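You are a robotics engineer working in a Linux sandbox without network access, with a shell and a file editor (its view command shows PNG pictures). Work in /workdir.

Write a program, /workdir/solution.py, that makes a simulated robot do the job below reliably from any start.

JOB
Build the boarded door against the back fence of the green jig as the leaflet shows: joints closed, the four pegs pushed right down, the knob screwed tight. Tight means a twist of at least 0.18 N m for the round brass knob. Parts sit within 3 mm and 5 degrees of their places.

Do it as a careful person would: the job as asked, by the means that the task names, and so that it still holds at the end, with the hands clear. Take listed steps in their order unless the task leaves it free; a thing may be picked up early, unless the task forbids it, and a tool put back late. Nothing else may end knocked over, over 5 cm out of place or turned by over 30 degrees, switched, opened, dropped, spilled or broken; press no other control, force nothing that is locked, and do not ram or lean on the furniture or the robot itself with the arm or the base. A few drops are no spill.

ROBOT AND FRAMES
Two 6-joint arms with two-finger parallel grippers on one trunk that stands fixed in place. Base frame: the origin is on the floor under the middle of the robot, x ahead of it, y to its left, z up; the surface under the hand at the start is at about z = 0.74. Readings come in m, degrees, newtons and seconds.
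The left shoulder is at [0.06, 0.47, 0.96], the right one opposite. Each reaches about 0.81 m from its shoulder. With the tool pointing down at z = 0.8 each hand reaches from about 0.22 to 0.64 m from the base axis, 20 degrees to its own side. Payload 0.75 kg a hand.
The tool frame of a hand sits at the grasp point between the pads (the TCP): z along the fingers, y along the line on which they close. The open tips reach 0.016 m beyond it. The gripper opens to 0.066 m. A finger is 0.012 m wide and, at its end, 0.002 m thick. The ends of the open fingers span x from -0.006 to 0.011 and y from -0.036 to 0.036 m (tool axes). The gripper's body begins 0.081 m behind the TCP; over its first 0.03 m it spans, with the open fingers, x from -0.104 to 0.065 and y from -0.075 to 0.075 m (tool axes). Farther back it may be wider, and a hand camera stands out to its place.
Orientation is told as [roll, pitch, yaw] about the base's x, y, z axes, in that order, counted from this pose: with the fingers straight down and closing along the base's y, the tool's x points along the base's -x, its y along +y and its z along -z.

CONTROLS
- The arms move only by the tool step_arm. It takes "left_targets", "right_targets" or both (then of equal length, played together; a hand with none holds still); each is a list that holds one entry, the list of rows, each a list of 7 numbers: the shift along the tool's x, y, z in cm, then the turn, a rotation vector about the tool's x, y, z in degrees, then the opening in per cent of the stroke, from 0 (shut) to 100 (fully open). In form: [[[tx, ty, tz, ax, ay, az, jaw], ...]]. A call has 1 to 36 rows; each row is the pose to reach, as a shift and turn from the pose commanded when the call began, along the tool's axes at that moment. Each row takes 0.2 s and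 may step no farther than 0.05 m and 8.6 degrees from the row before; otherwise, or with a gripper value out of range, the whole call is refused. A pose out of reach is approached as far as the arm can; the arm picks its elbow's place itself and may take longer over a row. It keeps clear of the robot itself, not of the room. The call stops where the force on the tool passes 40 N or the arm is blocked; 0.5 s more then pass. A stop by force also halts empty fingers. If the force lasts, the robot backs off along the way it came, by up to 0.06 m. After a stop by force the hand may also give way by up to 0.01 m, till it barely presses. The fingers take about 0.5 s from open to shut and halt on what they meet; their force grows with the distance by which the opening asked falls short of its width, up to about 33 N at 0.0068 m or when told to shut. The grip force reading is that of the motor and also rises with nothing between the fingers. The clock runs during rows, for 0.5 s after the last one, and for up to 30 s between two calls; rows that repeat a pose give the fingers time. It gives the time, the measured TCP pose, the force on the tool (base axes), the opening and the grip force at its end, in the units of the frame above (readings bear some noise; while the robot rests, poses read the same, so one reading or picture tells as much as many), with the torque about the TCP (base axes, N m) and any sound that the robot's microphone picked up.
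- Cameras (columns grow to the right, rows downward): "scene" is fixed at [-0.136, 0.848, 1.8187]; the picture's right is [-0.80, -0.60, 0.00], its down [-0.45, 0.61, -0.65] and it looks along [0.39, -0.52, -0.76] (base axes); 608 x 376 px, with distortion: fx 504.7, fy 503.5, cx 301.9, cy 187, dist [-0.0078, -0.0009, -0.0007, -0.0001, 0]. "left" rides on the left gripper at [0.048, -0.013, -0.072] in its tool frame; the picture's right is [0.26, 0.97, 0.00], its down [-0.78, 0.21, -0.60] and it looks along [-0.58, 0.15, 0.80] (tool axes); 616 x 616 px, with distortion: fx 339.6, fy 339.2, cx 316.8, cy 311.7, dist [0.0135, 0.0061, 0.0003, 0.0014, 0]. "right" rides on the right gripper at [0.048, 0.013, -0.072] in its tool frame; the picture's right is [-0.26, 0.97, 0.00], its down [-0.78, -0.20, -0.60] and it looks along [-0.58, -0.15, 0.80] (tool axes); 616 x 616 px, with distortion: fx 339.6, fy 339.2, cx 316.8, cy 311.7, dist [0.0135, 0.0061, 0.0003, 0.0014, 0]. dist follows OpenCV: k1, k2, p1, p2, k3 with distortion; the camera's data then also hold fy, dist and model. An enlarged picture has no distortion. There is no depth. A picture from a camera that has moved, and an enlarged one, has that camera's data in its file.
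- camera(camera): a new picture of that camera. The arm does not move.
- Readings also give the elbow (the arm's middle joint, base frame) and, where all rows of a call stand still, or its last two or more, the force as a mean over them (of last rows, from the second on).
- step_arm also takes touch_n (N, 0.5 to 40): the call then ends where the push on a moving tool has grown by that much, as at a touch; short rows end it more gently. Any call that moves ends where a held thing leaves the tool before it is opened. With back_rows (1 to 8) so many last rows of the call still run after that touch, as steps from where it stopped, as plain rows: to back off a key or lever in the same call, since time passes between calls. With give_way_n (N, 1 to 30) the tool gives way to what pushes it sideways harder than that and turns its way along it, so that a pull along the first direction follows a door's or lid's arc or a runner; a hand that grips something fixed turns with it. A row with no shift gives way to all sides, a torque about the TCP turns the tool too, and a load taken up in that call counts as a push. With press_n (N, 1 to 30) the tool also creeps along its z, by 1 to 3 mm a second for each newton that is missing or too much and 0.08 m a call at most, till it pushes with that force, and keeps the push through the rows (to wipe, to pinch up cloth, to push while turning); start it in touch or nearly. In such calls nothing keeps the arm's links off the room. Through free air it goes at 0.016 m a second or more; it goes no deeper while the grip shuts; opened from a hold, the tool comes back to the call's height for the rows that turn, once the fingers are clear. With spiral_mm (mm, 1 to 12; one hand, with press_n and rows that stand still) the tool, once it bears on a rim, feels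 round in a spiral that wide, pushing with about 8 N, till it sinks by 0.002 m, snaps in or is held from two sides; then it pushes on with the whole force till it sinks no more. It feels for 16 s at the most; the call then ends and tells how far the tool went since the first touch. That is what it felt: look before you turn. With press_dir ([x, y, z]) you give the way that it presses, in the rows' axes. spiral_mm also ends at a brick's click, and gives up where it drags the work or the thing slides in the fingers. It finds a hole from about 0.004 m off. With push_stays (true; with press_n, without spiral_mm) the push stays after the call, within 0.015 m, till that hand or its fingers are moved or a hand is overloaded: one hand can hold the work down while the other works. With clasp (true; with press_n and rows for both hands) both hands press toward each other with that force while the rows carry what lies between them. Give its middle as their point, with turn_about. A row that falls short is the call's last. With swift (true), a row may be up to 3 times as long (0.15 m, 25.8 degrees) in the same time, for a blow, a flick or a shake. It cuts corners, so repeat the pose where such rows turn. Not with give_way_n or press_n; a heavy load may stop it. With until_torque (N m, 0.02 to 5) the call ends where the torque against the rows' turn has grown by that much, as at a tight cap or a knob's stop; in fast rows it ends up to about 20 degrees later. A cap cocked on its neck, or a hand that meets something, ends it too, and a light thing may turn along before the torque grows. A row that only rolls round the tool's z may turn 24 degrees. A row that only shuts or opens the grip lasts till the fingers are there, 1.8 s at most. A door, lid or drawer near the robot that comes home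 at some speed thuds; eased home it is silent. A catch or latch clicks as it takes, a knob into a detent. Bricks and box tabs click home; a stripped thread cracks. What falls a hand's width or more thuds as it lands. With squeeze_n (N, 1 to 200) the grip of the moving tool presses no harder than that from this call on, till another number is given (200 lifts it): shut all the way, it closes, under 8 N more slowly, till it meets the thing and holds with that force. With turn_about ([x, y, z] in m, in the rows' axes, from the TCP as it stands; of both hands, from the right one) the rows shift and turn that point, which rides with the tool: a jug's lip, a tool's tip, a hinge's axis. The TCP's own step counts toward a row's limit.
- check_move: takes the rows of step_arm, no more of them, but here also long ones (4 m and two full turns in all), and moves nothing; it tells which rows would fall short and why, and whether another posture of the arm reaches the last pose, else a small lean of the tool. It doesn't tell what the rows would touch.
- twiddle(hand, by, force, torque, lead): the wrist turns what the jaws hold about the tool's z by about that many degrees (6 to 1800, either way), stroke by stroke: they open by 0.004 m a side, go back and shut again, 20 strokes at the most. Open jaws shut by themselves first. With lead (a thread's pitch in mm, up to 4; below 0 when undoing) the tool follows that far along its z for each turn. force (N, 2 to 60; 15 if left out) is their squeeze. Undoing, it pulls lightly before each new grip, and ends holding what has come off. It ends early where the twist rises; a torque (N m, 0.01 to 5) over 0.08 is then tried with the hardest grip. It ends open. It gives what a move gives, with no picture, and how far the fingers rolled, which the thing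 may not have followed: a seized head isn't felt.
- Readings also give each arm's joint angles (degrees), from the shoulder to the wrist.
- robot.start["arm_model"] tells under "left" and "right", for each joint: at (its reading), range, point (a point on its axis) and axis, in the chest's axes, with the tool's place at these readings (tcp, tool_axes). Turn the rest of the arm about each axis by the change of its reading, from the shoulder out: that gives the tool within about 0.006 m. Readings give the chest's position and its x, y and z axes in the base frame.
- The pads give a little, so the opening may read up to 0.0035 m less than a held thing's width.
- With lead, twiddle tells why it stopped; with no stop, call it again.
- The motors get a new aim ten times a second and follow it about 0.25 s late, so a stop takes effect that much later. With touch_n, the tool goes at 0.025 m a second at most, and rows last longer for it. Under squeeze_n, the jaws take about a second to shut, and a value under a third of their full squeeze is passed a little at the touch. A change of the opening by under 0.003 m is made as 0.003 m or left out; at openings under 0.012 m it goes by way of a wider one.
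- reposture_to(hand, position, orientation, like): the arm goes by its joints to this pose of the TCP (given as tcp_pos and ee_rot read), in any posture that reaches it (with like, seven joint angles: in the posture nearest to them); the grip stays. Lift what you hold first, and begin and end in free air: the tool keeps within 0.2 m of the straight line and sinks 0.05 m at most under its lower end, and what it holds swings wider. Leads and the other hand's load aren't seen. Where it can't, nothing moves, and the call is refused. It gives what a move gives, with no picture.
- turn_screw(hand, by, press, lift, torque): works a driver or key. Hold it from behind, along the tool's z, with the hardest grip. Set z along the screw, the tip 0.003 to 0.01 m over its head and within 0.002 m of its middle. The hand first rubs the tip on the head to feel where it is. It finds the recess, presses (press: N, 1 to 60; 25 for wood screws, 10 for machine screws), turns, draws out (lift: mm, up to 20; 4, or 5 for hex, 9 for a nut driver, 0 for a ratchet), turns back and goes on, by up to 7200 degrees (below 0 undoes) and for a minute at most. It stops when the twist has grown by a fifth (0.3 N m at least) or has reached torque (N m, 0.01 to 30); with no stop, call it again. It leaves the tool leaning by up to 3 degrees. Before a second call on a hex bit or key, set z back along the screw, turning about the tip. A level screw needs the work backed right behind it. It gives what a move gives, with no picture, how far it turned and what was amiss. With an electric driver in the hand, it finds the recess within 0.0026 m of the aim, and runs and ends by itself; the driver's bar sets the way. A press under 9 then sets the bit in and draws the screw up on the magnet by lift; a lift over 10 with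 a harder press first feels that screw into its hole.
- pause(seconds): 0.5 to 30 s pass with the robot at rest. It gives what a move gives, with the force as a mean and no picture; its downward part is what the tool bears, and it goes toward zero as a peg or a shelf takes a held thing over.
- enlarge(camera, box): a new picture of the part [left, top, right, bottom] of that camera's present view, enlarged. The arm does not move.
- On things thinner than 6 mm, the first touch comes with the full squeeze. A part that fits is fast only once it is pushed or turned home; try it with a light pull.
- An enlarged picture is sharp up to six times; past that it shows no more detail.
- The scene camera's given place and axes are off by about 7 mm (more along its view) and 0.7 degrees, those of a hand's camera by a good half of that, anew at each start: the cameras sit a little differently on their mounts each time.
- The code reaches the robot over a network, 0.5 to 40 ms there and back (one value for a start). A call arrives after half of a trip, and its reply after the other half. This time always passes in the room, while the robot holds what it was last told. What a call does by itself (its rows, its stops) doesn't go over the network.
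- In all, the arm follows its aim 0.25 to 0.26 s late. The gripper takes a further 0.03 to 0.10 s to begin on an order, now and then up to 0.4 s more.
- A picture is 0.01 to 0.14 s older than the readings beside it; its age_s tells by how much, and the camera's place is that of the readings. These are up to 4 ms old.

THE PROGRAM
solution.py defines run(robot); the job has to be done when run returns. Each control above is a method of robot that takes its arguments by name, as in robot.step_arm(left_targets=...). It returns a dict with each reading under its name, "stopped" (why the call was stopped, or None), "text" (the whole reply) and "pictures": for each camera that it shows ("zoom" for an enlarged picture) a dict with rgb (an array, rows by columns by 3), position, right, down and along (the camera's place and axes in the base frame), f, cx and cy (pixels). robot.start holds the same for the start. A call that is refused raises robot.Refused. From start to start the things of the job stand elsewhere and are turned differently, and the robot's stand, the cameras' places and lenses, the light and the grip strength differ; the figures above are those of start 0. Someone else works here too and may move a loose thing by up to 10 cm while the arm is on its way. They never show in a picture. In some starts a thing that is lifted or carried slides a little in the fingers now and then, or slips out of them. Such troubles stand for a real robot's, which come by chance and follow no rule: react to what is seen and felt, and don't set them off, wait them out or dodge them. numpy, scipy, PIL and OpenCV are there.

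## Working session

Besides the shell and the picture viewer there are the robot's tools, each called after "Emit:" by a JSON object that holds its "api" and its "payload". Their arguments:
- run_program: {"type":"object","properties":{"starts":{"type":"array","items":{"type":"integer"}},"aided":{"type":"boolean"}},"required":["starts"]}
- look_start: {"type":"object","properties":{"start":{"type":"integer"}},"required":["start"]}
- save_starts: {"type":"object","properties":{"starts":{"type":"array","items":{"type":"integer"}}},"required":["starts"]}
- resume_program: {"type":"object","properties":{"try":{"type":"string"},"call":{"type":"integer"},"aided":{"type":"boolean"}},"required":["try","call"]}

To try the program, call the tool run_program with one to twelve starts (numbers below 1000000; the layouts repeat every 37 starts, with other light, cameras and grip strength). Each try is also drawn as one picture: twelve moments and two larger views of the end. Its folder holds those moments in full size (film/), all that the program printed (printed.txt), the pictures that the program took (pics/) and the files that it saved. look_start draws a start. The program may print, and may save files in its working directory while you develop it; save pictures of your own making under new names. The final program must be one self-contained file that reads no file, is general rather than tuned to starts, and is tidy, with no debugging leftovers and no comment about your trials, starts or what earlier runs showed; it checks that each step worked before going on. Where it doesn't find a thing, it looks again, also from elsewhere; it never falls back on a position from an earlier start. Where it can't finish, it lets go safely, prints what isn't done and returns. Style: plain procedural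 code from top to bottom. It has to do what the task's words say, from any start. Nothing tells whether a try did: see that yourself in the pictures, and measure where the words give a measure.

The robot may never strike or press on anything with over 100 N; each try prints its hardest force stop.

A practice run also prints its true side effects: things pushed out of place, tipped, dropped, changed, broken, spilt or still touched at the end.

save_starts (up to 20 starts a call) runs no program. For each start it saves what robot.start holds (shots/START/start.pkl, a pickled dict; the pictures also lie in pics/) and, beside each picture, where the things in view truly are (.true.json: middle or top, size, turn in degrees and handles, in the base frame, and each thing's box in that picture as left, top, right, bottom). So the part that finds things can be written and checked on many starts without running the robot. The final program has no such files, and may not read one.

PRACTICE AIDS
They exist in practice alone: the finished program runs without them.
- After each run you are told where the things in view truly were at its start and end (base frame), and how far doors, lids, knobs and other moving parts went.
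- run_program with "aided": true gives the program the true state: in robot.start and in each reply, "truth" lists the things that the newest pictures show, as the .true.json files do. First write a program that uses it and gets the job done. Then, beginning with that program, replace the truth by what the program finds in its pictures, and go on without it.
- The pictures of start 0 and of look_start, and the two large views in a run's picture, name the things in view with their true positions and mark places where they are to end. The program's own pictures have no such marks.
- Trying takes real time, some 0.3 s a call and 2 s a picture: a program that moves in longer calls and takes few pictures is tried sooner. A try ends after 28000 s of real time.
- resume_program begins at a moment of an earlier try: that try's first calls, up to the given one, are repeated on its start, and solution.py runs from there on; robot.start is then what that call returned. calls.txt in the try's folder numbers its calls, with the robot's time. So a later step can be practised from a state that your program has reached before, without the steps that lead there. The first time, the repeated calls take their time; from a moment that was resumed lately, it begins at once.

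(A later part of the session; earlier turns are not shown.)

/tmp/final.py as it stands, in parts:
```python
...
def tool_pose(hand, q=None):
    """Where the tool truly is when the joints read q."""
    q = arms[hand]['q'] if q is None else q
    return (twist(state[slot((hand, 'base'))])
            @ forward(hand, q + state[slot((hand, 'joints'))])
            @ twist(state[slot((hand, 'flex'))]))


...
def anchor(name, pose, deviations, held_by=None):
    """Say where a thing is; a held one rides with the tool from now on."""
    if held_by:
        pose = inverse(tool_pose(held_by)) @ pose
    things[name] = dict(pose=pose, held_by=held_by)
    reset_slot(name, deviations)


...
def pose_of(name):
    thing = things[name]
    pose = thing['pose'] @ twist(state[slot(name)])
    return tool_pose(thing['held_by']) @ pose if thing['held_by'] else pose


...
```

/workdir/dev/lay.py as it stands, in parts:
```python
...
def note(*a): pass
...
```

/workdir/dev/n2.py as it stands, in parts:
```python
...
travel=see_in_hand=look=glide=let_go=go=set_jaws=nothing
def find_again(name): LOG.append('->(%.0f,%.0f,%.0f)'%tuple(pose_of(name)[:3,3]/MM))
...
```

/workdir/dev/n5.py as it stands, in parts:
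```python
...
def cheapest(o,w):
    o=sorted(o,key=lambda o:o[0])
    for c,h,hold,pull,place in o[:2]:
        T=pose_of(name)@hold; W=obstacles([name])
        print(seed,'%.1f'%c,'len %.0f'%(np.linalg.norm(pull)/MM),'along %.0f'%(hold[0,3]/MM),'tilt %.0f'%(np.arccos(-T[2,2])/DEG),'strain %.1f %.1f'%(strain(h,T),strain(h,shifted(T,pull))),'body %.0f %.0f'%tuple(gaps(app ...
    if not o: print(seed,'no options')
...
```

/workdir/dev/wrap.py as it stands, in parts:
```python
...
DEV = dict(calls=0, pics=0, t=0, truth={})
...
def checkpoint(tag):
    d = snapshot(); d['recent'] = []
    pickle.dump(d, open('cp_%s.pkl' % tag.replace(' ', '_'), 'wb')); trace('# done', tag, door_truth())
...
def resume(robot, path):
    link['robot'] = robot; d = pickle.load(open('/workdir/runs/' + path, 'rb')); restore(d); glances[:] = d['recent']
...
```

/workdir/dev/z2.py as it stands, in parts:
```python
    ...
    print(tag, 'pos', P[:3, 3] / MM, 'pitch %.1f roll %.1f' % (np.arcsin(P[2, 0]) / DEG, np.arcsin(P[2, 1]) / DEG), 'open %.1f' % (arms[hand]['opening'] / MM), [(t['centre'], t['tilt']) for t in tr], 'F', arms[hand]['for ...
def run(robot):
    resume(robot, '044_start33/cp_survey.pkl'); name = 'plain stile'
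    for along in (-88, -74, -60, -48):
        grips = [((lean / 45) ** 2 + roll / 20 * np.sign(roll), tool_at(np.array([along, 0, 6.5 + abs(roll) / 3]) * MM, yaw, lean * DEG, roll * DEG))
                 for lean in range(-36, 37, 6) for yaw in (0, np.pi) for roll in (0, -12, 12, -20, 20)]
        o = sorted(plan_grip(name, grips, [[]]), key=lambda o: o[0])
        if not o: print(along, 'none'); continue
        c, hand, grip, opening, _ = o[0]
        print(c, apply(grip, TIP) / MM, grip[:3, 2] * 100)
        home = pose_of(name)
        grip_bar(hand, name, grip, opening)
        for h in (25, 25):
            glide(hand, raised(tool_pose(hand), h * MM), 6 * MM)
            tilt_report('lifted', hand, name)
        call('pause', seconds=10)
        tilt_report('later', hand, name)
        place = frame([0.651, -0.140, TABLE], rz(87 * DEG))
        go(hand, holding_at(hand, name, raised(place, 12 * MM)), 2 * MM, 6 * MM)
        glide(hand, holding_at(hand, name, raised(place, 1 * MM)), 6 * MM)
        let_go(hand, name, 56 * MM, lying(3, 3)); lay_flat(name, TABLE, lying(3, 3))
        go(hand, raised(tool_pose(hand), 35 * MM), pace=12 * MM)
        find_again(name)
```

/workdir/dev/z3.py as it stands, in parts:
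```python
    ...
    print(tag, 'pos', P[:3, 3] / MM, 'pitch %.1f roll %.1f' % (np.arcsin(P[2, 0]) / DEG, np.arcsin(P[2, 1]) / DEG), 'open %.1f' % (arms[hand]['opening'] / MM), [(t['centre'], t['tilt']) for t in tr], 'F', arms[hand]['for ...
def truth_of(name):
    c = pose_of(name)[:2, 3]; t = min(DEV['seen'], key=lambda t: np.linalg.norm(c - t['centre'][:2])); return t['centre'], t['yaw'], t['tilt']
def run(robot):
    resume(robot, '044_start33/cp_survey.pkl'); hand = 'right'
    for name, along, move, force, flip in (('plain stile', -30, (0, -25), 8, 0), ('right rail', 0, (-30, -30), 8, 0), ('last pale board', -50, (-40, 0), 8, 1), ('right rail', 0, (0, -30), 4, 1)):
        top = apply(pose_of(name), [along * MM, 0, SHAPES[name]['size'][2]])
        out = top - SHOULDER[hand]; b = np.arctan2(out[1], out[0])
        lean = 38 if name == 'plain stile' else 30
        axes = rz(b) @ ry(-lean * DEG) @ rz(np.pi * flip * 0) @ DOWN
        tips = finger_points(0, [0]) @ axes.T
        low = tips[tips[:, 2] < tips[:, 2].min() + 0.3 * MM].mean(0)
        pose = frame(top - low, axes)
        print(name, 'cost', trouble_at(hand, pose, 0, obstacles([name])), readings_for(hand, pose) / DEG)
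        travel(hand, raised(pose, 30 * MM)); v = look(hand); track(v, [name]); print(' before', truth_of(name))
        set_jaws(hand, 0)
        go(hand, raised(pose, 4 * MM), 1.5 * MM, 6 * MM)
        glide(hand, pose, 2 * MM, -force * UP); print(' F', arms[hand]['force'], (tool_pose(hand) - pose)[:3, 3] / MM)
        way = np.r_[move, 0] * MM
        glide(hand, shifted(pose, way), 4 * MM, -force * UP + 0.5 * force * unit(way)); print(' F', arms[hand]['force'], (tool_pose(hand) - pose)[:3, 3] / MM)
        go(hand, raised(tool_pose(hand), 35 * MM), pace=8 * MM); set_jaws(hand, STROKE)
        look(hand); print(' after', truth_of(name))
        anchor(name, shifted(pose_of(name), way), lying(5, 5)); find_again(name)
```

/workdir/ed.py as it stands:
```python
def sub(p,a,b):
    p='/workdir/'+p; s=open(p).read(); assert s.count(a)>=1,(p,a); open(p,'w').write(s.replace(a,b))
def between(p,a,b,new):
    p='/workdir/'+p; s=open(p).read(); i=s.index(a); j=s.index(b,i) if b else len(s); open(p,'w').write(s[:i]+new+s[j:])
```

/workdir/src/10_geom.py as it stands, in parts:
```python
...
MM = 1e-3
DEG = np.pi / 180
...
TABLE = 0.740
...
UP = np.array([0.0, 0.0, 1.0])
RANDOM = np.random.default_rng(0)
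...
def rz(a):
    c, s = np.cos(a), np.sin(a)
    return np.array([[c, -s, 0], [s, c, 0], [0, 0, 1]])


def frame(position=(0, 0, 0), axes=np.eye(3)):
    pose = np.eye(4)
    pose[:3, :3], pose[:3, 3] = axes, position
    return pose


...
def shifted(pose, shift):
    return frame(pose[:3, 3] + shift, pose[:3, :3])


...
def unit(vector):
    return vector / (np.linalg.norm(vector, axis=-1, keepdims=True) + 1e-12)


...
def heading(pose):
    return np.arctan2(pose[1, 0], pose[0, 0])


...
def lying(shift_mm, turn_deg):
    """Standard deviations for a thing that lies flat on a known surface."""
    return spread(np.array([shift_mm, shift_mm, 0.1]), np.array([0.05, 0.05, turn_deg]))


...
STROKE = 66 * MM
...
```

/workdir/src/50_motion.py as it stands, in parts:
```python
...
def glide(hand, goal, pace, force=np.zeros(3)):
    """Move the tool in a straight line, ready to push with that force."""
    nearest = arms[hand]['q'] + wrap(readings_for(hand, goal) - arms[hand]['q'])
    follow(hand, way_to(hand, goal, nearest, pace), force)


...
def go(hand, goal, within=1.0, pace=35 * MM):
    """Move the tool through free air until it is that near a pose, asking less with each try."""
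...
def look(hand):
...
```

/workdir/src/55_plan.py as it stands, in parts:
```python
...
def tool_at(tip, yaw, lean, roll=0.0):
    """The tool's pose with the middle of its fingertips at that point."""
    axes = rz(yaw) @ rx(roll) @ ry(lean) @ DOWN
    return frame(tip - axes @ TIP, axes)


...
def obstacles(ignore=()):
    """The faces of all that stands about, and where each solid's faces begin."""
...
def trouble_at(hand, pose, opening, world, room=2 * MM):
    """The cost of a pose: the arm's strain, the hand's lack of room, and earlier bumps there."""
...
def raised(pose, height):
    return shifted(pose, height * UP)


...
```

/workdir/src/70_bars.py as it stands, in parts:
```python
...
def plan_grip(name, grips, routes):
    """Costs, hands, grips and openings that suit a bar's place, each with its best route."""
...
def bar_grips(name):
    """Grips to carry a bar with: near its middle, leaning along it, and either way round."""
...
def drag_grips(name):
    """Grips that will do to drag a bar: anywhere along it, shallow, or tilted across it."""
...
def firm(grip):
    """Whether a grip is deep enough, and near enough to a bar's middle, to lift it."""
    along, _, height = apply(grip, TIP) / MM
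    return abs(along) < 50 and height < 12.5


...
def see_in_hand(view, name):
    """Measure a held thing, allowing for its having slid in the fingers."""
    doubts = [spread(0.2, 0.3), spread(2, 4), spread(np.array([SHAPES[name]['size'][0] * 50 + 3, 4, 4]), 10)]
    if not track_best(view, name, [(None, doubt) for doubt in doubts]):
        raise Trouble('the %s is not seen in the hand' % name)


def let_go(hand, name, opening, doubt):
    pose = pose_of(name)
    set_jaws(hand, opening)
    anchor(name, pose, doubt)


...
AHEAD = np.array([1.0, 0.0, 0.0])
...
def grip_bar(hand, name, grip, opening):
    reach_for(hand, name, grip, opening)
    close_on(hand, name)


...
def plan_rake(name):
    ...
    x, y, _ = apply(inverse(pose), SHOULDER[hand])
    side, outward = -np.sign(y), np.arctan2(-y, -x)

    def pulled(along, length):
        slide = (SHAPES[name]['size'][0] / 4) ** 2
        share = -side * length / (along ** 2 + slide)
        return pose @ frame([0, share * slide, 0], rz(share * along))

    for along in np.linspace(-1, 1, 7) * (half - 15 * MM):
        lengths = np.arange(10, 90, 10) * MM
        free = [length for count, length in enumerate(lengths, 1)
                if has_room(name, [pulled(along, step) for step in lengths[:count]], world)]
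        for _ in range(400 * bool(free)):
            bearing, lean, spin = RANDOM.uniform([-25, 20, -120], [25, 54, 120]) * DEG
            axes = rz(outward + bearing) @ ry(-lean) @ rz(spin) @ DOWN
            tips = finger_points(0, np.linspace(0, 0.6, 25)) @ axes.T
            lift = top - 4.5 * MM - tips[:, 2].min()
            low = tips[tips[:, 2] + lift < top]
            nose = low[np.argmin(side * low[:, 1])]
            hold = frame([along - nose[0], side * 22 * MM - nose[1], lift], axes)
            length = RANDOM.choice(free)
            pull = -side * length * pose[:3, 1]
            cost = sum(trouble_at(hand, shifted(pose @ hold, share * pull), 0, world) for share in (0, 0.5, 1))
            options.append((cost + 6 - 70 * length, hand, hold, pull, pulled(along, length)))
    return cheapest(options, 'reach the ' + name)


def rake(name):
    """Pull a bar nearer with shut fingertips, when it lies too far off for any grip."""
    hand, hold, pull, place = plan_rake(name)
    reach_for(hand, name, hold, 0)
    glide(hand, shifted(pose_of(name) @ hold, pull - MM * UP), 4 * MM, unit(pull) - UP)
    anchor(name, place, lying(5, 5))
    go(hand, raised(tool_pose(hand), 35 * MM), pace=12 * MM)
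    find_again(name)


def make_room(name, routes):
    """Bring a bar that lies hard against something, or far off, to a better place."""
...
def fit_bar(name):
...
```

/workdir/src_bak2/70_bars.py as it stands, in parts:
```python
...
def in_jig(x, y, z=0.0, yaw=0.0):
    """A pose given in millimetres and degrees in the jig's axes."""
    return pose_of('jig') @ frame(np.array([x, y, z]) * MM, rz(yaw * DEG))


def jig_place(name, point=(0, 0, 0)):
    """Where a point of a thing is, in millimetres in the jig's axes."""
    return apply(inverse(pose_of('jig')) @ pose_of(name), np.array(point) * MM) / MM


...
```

View /tmp/s.png

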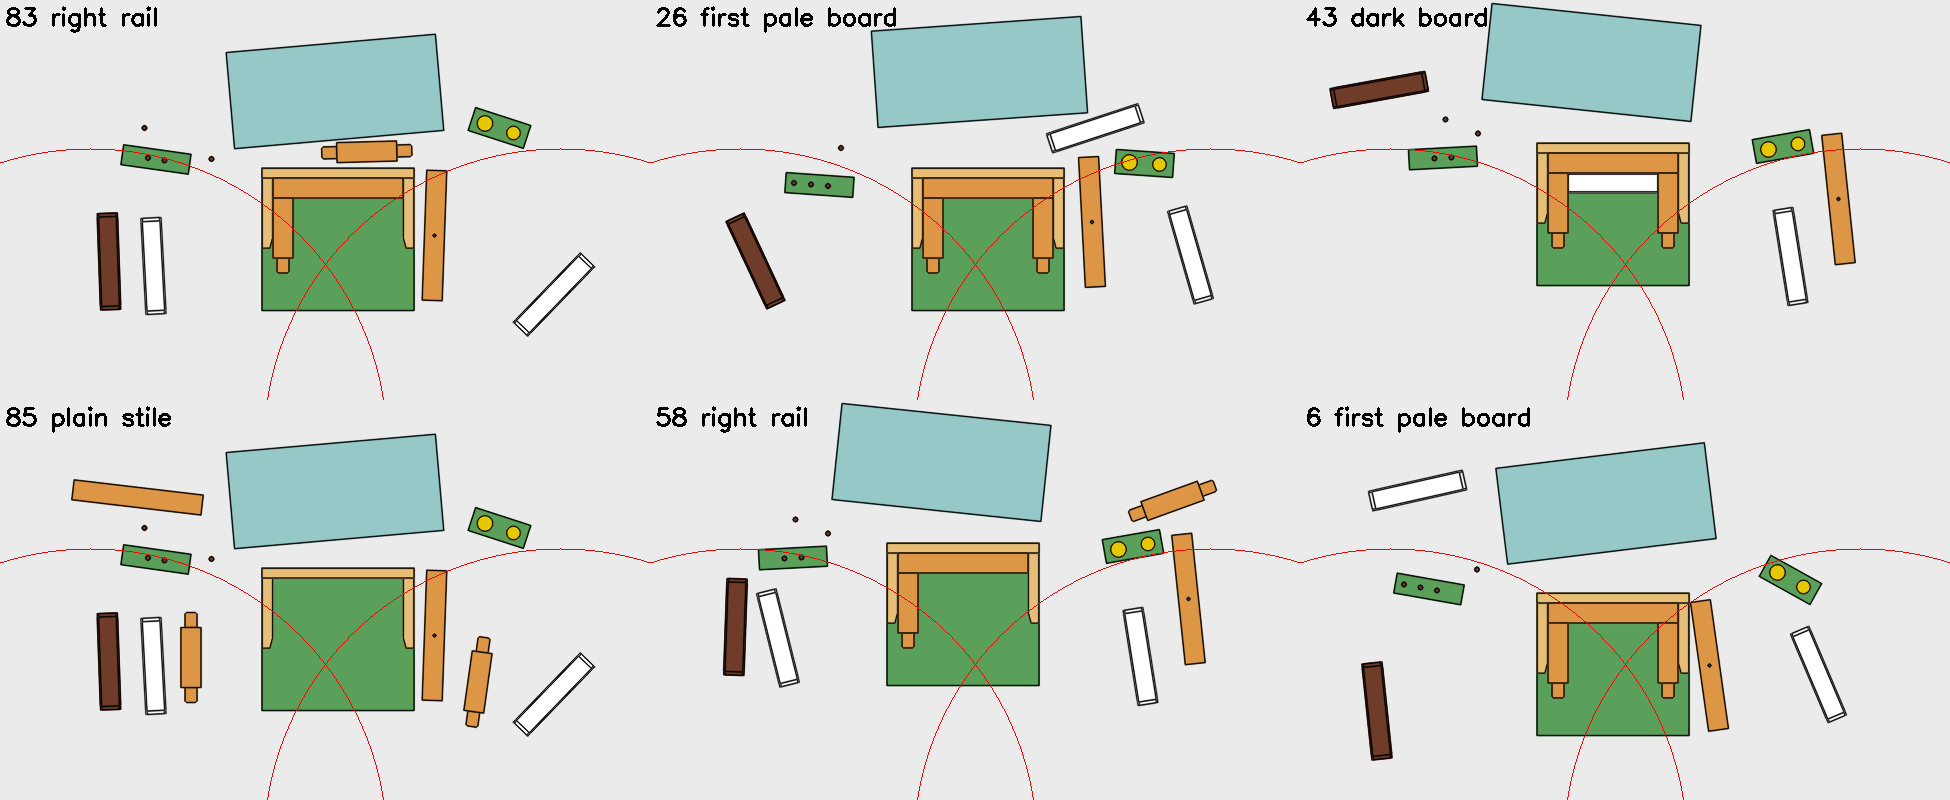

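```bash
cd /workdir && export OMP_NUM_THREADS=1 && python3 - <<'E'
from ed import *
f='src/70_bars.py'
sub(f,"np.linspace(-1, 1, 7) * (half - 15 * MM)","np.linspace(-1, 1, 6) * (half - 10 * MM)")
sub(f,"""        for _ in range(400 * bool(free)):
            bearing, lean, spin = RANDOM.uniform([-25, 20, -120], [25, 54, 120]) * DEG
""","""        for _ in range(700 * bool(free)):
            bearing, lean, spin = RANDOM.triangular([-25, 15, -120], [0, 48, 0], [25, 54, 120]) * DEG
            depth = RANDOM.uniform(1.5, 5)
""")
sub(f,"lift = top - 4.5 * MM - tips[:, 2].min()","lift = top - depth * MM - tips[:, 2].min()")
sub(f,"side * 22 * MM - nose[1]","side * 21 * MM - nose[1]")
sub(f,"options.append((cost + 6 - 70 * length, hand,","options.append((cost + 9 - 70 * length - 0.6 * depth, hand,")
sub(f,"glide(hand, shifted(pose_of(name) @ hold, pull - MM * UP), 4 * MM, unit(pull) - UP)","""glide(hand, pose_of(name) @ hold, MM, -2 * UP)
    glide(hand, shifted(pose_of(name) @ hold, pull), 4 * MM, unit(pull) - 2 * UP)
    note('raked', hold[:3, 3] / MM, np.arccos(-hold[2, 2]) / DEG, pull / MM, place[:3, 3] / MM, heading(place) / DEG)""")
E
python3 - <<'E'
s=open('/workdir/dev/z2.py').read()
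s=s[:s.index('def run(robot)')]+'''def truth_of(name):
    c = pose_of(name)[:2, 3]; t = min(DEV['seen'], key=lambda t: np.linalg.norm(c - t['centre'][:2])); return t['centre'], t['yaw'], t['tilt']
def run(robot):
    resume(robot, '044_start33/cp_survey.pkl'); DEV['limit'] = 129 + 260
    try:
        fit_bar('plain stile'); print('plain stile in', jig_place('plain stile'), DEV['calls']); checkpoint('plain')
        name = 'studded stile'; place = frame([0.69, -0.55, TABLE], rz(95 * DEG))
        grips = [(c, g) for c, g in drag_grips(name) if firm(g)]
        hand, grip, opening, _ = cheapest(plan_grip(name, grips, [[place]]), 'move')
        grip_bar(hand, name, grip, opening); glide(hand, raised(tool_pose(hand), 45 * MM), 8 * MM); see_in_hand(look(hand), name)
        travel(hand, raised(place @ grip, 15 * MM)); glide(hand, raised(place @ grip, 1.2 * MM), 6 * MM)
        let_go(hand, name, 56 * MM, lying(3, 3)); anchor(name, place, lying(4, 4)); go(hand, raised(tool_pose(hand), 35 * MM), pace=12 * MM); find_again(name)
        print('placed', truth_of(name))
        P = pose_of(name); a = tool_at(P[:3, 3] + [-0.03, 0, 0.010], -10 * DEG, -44 * DEG); b = shifted(a, [0.072, 0, 0]); W = obstacles([name])
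        print(trouble_at(hand, a, STROKE, W), trouble_at(hand, b, STROKE, W)); cheapest([(trouble_at(hand, a, STROKE, W) + trouble_at(hand, b, STROKE, W), 0)], 'push out')
        travel(hand, raised(a, 40 * MM)); go(hand, a, 2 * MM, 8 * MM); glide(hand, b, 4 * MM, AHEAD); glide(hand, shifted(b, [-0.02, 0, 0.03]), 6 * MM)
        anchor(name, shifted(P, [0.06, 0, 0]), lying(5, 5)); find_again(name); print('pushed', truth_of(name), DEV['calls']); checkpoint('far')
        for k in range(4):
            routes = [[in_jig(x, 0, 0, -90) for x in (-226, -199)]]
            if any(o[0] < 6 for o in plan_grip(name, bar_grips(name), routes)): print('can take it'); break
            make_room(name, routes); print('moved', truth_of(name), DEV['calls'])
    except Trouble as t: print(t)
'''
open('/workdir/dev/z4.py','w').write(s)
E
S="6,20,26,58,43,85,13,89"; (timeout 100 python3 dev/n2.py "[$S][::2]" > /tmp/a.txt 2>&1 & timeout 100 python3 dev/n2.py "[$S][1::2]" > /tmp/b.txt 2>&1; wait); cat /tmp/a.txt /tmp/b.txt | cut -c1-300; ./mk z4
```

```text
6 8 first pale board [770. 416.] -77 ok RAKEl(-84,48) ->(752,412,740) l(-45,8,0) 11s
26 17 first pale board [ 694. -240.] -72 FAIL no way to reach the first pale board RAKEr(6,34) ->(677,-245,740) RAKEr(-86,35) ->(675,-246,740) RAKEr(80,28) ->(672,-246,740) 16s
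43 10 dark board [771. 492.] 100 ok RAKEl(71,49) ->(768,492,740) RAKEl(76,46) ->(748,486,740) l(15,8,0) 14s
13 17 studded stile [751. 397.] 94 ok RAKEl(124,47) ->(733,396,740) l(118,7,0) ->(608,448,740) l(0,7,0) 40s
20 17 left rail [ 689. -249.] -79 ok RAKEr(-26,37) ->(682,-250,740) RAKEr(24,33) ->(675,-252,740) r(0,11,17) ->(401,38,752) l(48,7,0) 23s
58 10 right rail [ 749. -394.] 110 ok RAKEr(30,40) ->(743,-396,740) RAKEr(-23,44) ->(724,-406,740) RAKEr(-48,40) ->(715,-407,740) r(-48,10,-17) ->(718,-444,740) r(-48,8,-0) 13s
85 14 plain stile [756. 376.] 83 ok RAKEl(68,48) ->(729,379,740) l(118,11,-12) ->(685,431,740) l(15,8,0) 12s
89 17 dark board [ 672. -178.] -86 ok RAKEr(83,31) ->(669,-179,740) r(44,10,11) ->(397,-84,752) r(0,7,0) 33s
```

Emit:
{"api": "resume_program", "payload": {"try": "044_start33", "call": 129, "aided": true}}

```text
start 33: the program ran to its end; ended at 427 s after 15 calls; force stops 0; side effects: bd stile is still touched; picture: runs/048_start33/film.png
truly, at the start (base frame, m): plain stile middle [0.647, -0.113, 0.75], turned -94.0 degrees; studded stile middle [0.518, -0.503, 0.758], turned 164.0 degrees; door rail middle [0.427, 0.201, 0.75], turned -96.0 degrees; door rail middle [0.409, -0.222, 0.75], turned 94.0 degrees; pale door board middle [0.436, 0.337, 0.748], turned -6.0 degrees; dark door board middle [0.46, 0.423, 0.748], turned 5.0 degrees; pale door board middle [0.504, -0.407, 0.748], turned -3.0 degrees; walnut peg middle [0.611, 0.367, 0.757], turned 32.0 degrees; walnut peg middle [0.623, 0.31, 0.764], turned -104.0 degrees; walnut peg middle [0.615, 0.277, 0.764], turned -104.0 degrees; walnut peg middle [0.606, 0.244, 0.764], turned -104.0 degrees; brass knob rose middle [0.648, -0.309, 0.768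], turned -88.0 degrees; round brass knob middle [0.65, -0.368, 0.781], turned -88.0 degrees; knob block middle [0.649, -0.338, 0.755], turned -88.0 degrees
truly, at the end (base frame, m): plain stile middle [0.65, -0.113, 0.75], turned -93.0 degrees; studded stile middle [0.518, -0.503, 0.758], turned 164.0 degrees; door rail middle [0.427, 0.201, 0.75], turned -96.0 degrees; door rail middle [0.409, -0.222, 0.75], turned 94.0 degrees; pale door board middle [0.436, 0.337, 0.748], turned -6.0 degrees; dark door board middle [0.46, 0.423, 0.748], turned 5.0 degrees; pale door board middle [0.504, -0.407, 0.748], turned -3.0 degrees; walnut peg middle [0.611, 0.367, 0.757], turned 32.0 degrees; walnut peg middle [0.623, 0.31, 0.764], turned -104.0 degrees; walnut peg middle [0.615, 0.277, 0.764], turned -104.0 degrees; walnut peg middle [0.606, 0.244, 0.764], turned -104.0 degrees; knob block middle [0.649, -0.338, 0.755], turned -88.0 degrees; leaflet middle [0.802, 0.031, 0.873], turned -94.0 degrees; peg block middle [0.619, 0.294, 0.749], turned -104.0 degrees
something is in the way of the right hand
```

```bash
cd /workdir; cat runs/048_start33/trace.txt | tail -60; cat runs/048_start33/calls.txt | tail -20; cat runs/048_start33/printed.txt | tail
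```

```text
c129 t0 # grip plain stile 99.0
c129 t0 # drag right [-50.6   3.1  25.4] 53.0 [-246.9   51.3   11.7]
c132 t411 glide right [ 629.  -163.6  809.5] miss [-2.2  0.  -6. ] 0.5 F [-7.5 -2.6  2.1] o 65.9
c133 t412 glide right [ 629.  -163.6  809.5] miss [0.4 1.2 2.9] 0.3 F [-0.1  0.  -3.5] o 65.9
c135 t414   v135 j:0.87 l:0.70 pb:0.73 p1:0.73 p2:0.66 p3:0.71 p4:0.89 /9
c135 t414     err pb(-3.0,-0.4) p1(-4.8,1.7) p2(-2.4,0.3) p3(-3.1,0.3) p4(-2.6,0.2)
c135 t414   v135 ps:0.75 /3
c135 t414   v135 ps:0.75 /2
c135 t414   v135 ps:0.75 /1
c136 t417 glide right [ 634.4 -161.4  785.2] miss [ 2.3 -0.7  4.6] 0.8 F [-9.1 -4.3  4. ] o 53.0
c137 t418 glide right [ 634.4 -161.4  785.2] miss [ 3.  -0.9  3.7] 0.7 F [-4.  -2.7  4.6] o 52.6
c138 t419 glide right [ 634.4 -161.4  785.2] miss [ 3.  -1.   3.7] 0.8 F [-4.2 -2.6  4.6] o 52.6
c139 t420 glide right [ 634.4 -161.4  785.2] miss [ 3.4 -0.7  3.3] 0.6 F [5.5 0.1 6.1] o 52.6
c140 t421 glide right [ 634.4 -161.4  785.2] miss [ 3.2 -0.7  3.4] 0.6 F [2.7 0.8 2.2] o 52.6
c141 t422 glide right [ 634.4 -161.4  785.2] miss [ 3.5 -0.8  3.2] 0.7 F [6. 0. 8.] o 52.6
c142 t424 glide right [ 638.6 -161.7  765.6] miss [ 7.5 -0.  15.9] 1.7 F [-6.9 -4.4 12.3] o 52.6
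c143 t426 glide right [ 638.6 -161.7  765.6] miss [ 8.5 -0.1 15.1] 2.0 F [ 6.5 -0.3 16.4] o 52.6
c144 t427 glide right [ 638.6 -161.7  765.6] miss [ 8.2 -0.3 15. ] 2.1 F [ 9.1  1.2 16.7] o 51.9
125 384.1 s step_arm
126 387.6 s step_arm
127 387.7 s camera
128 395.6 s step_arm
129 395.6 s camera
130 405.4 s step_arm
131 409.6 s step_arm
132 411.1 s step_arm
133 412.5 s step_arm
134 413.6 s step_arm
135 413.6 s camera
136 416.8 s step_arm
137 417.9 s step_arm
138 419.0 s step_arm
139 420.2 s step_arm
140 421.3 s step_arm
141 422.4 s step_arm
142 424.0 s step_arm
143 425.5 s step_arm
144 427.0 s step_arm
something is in the way of the right hand
```

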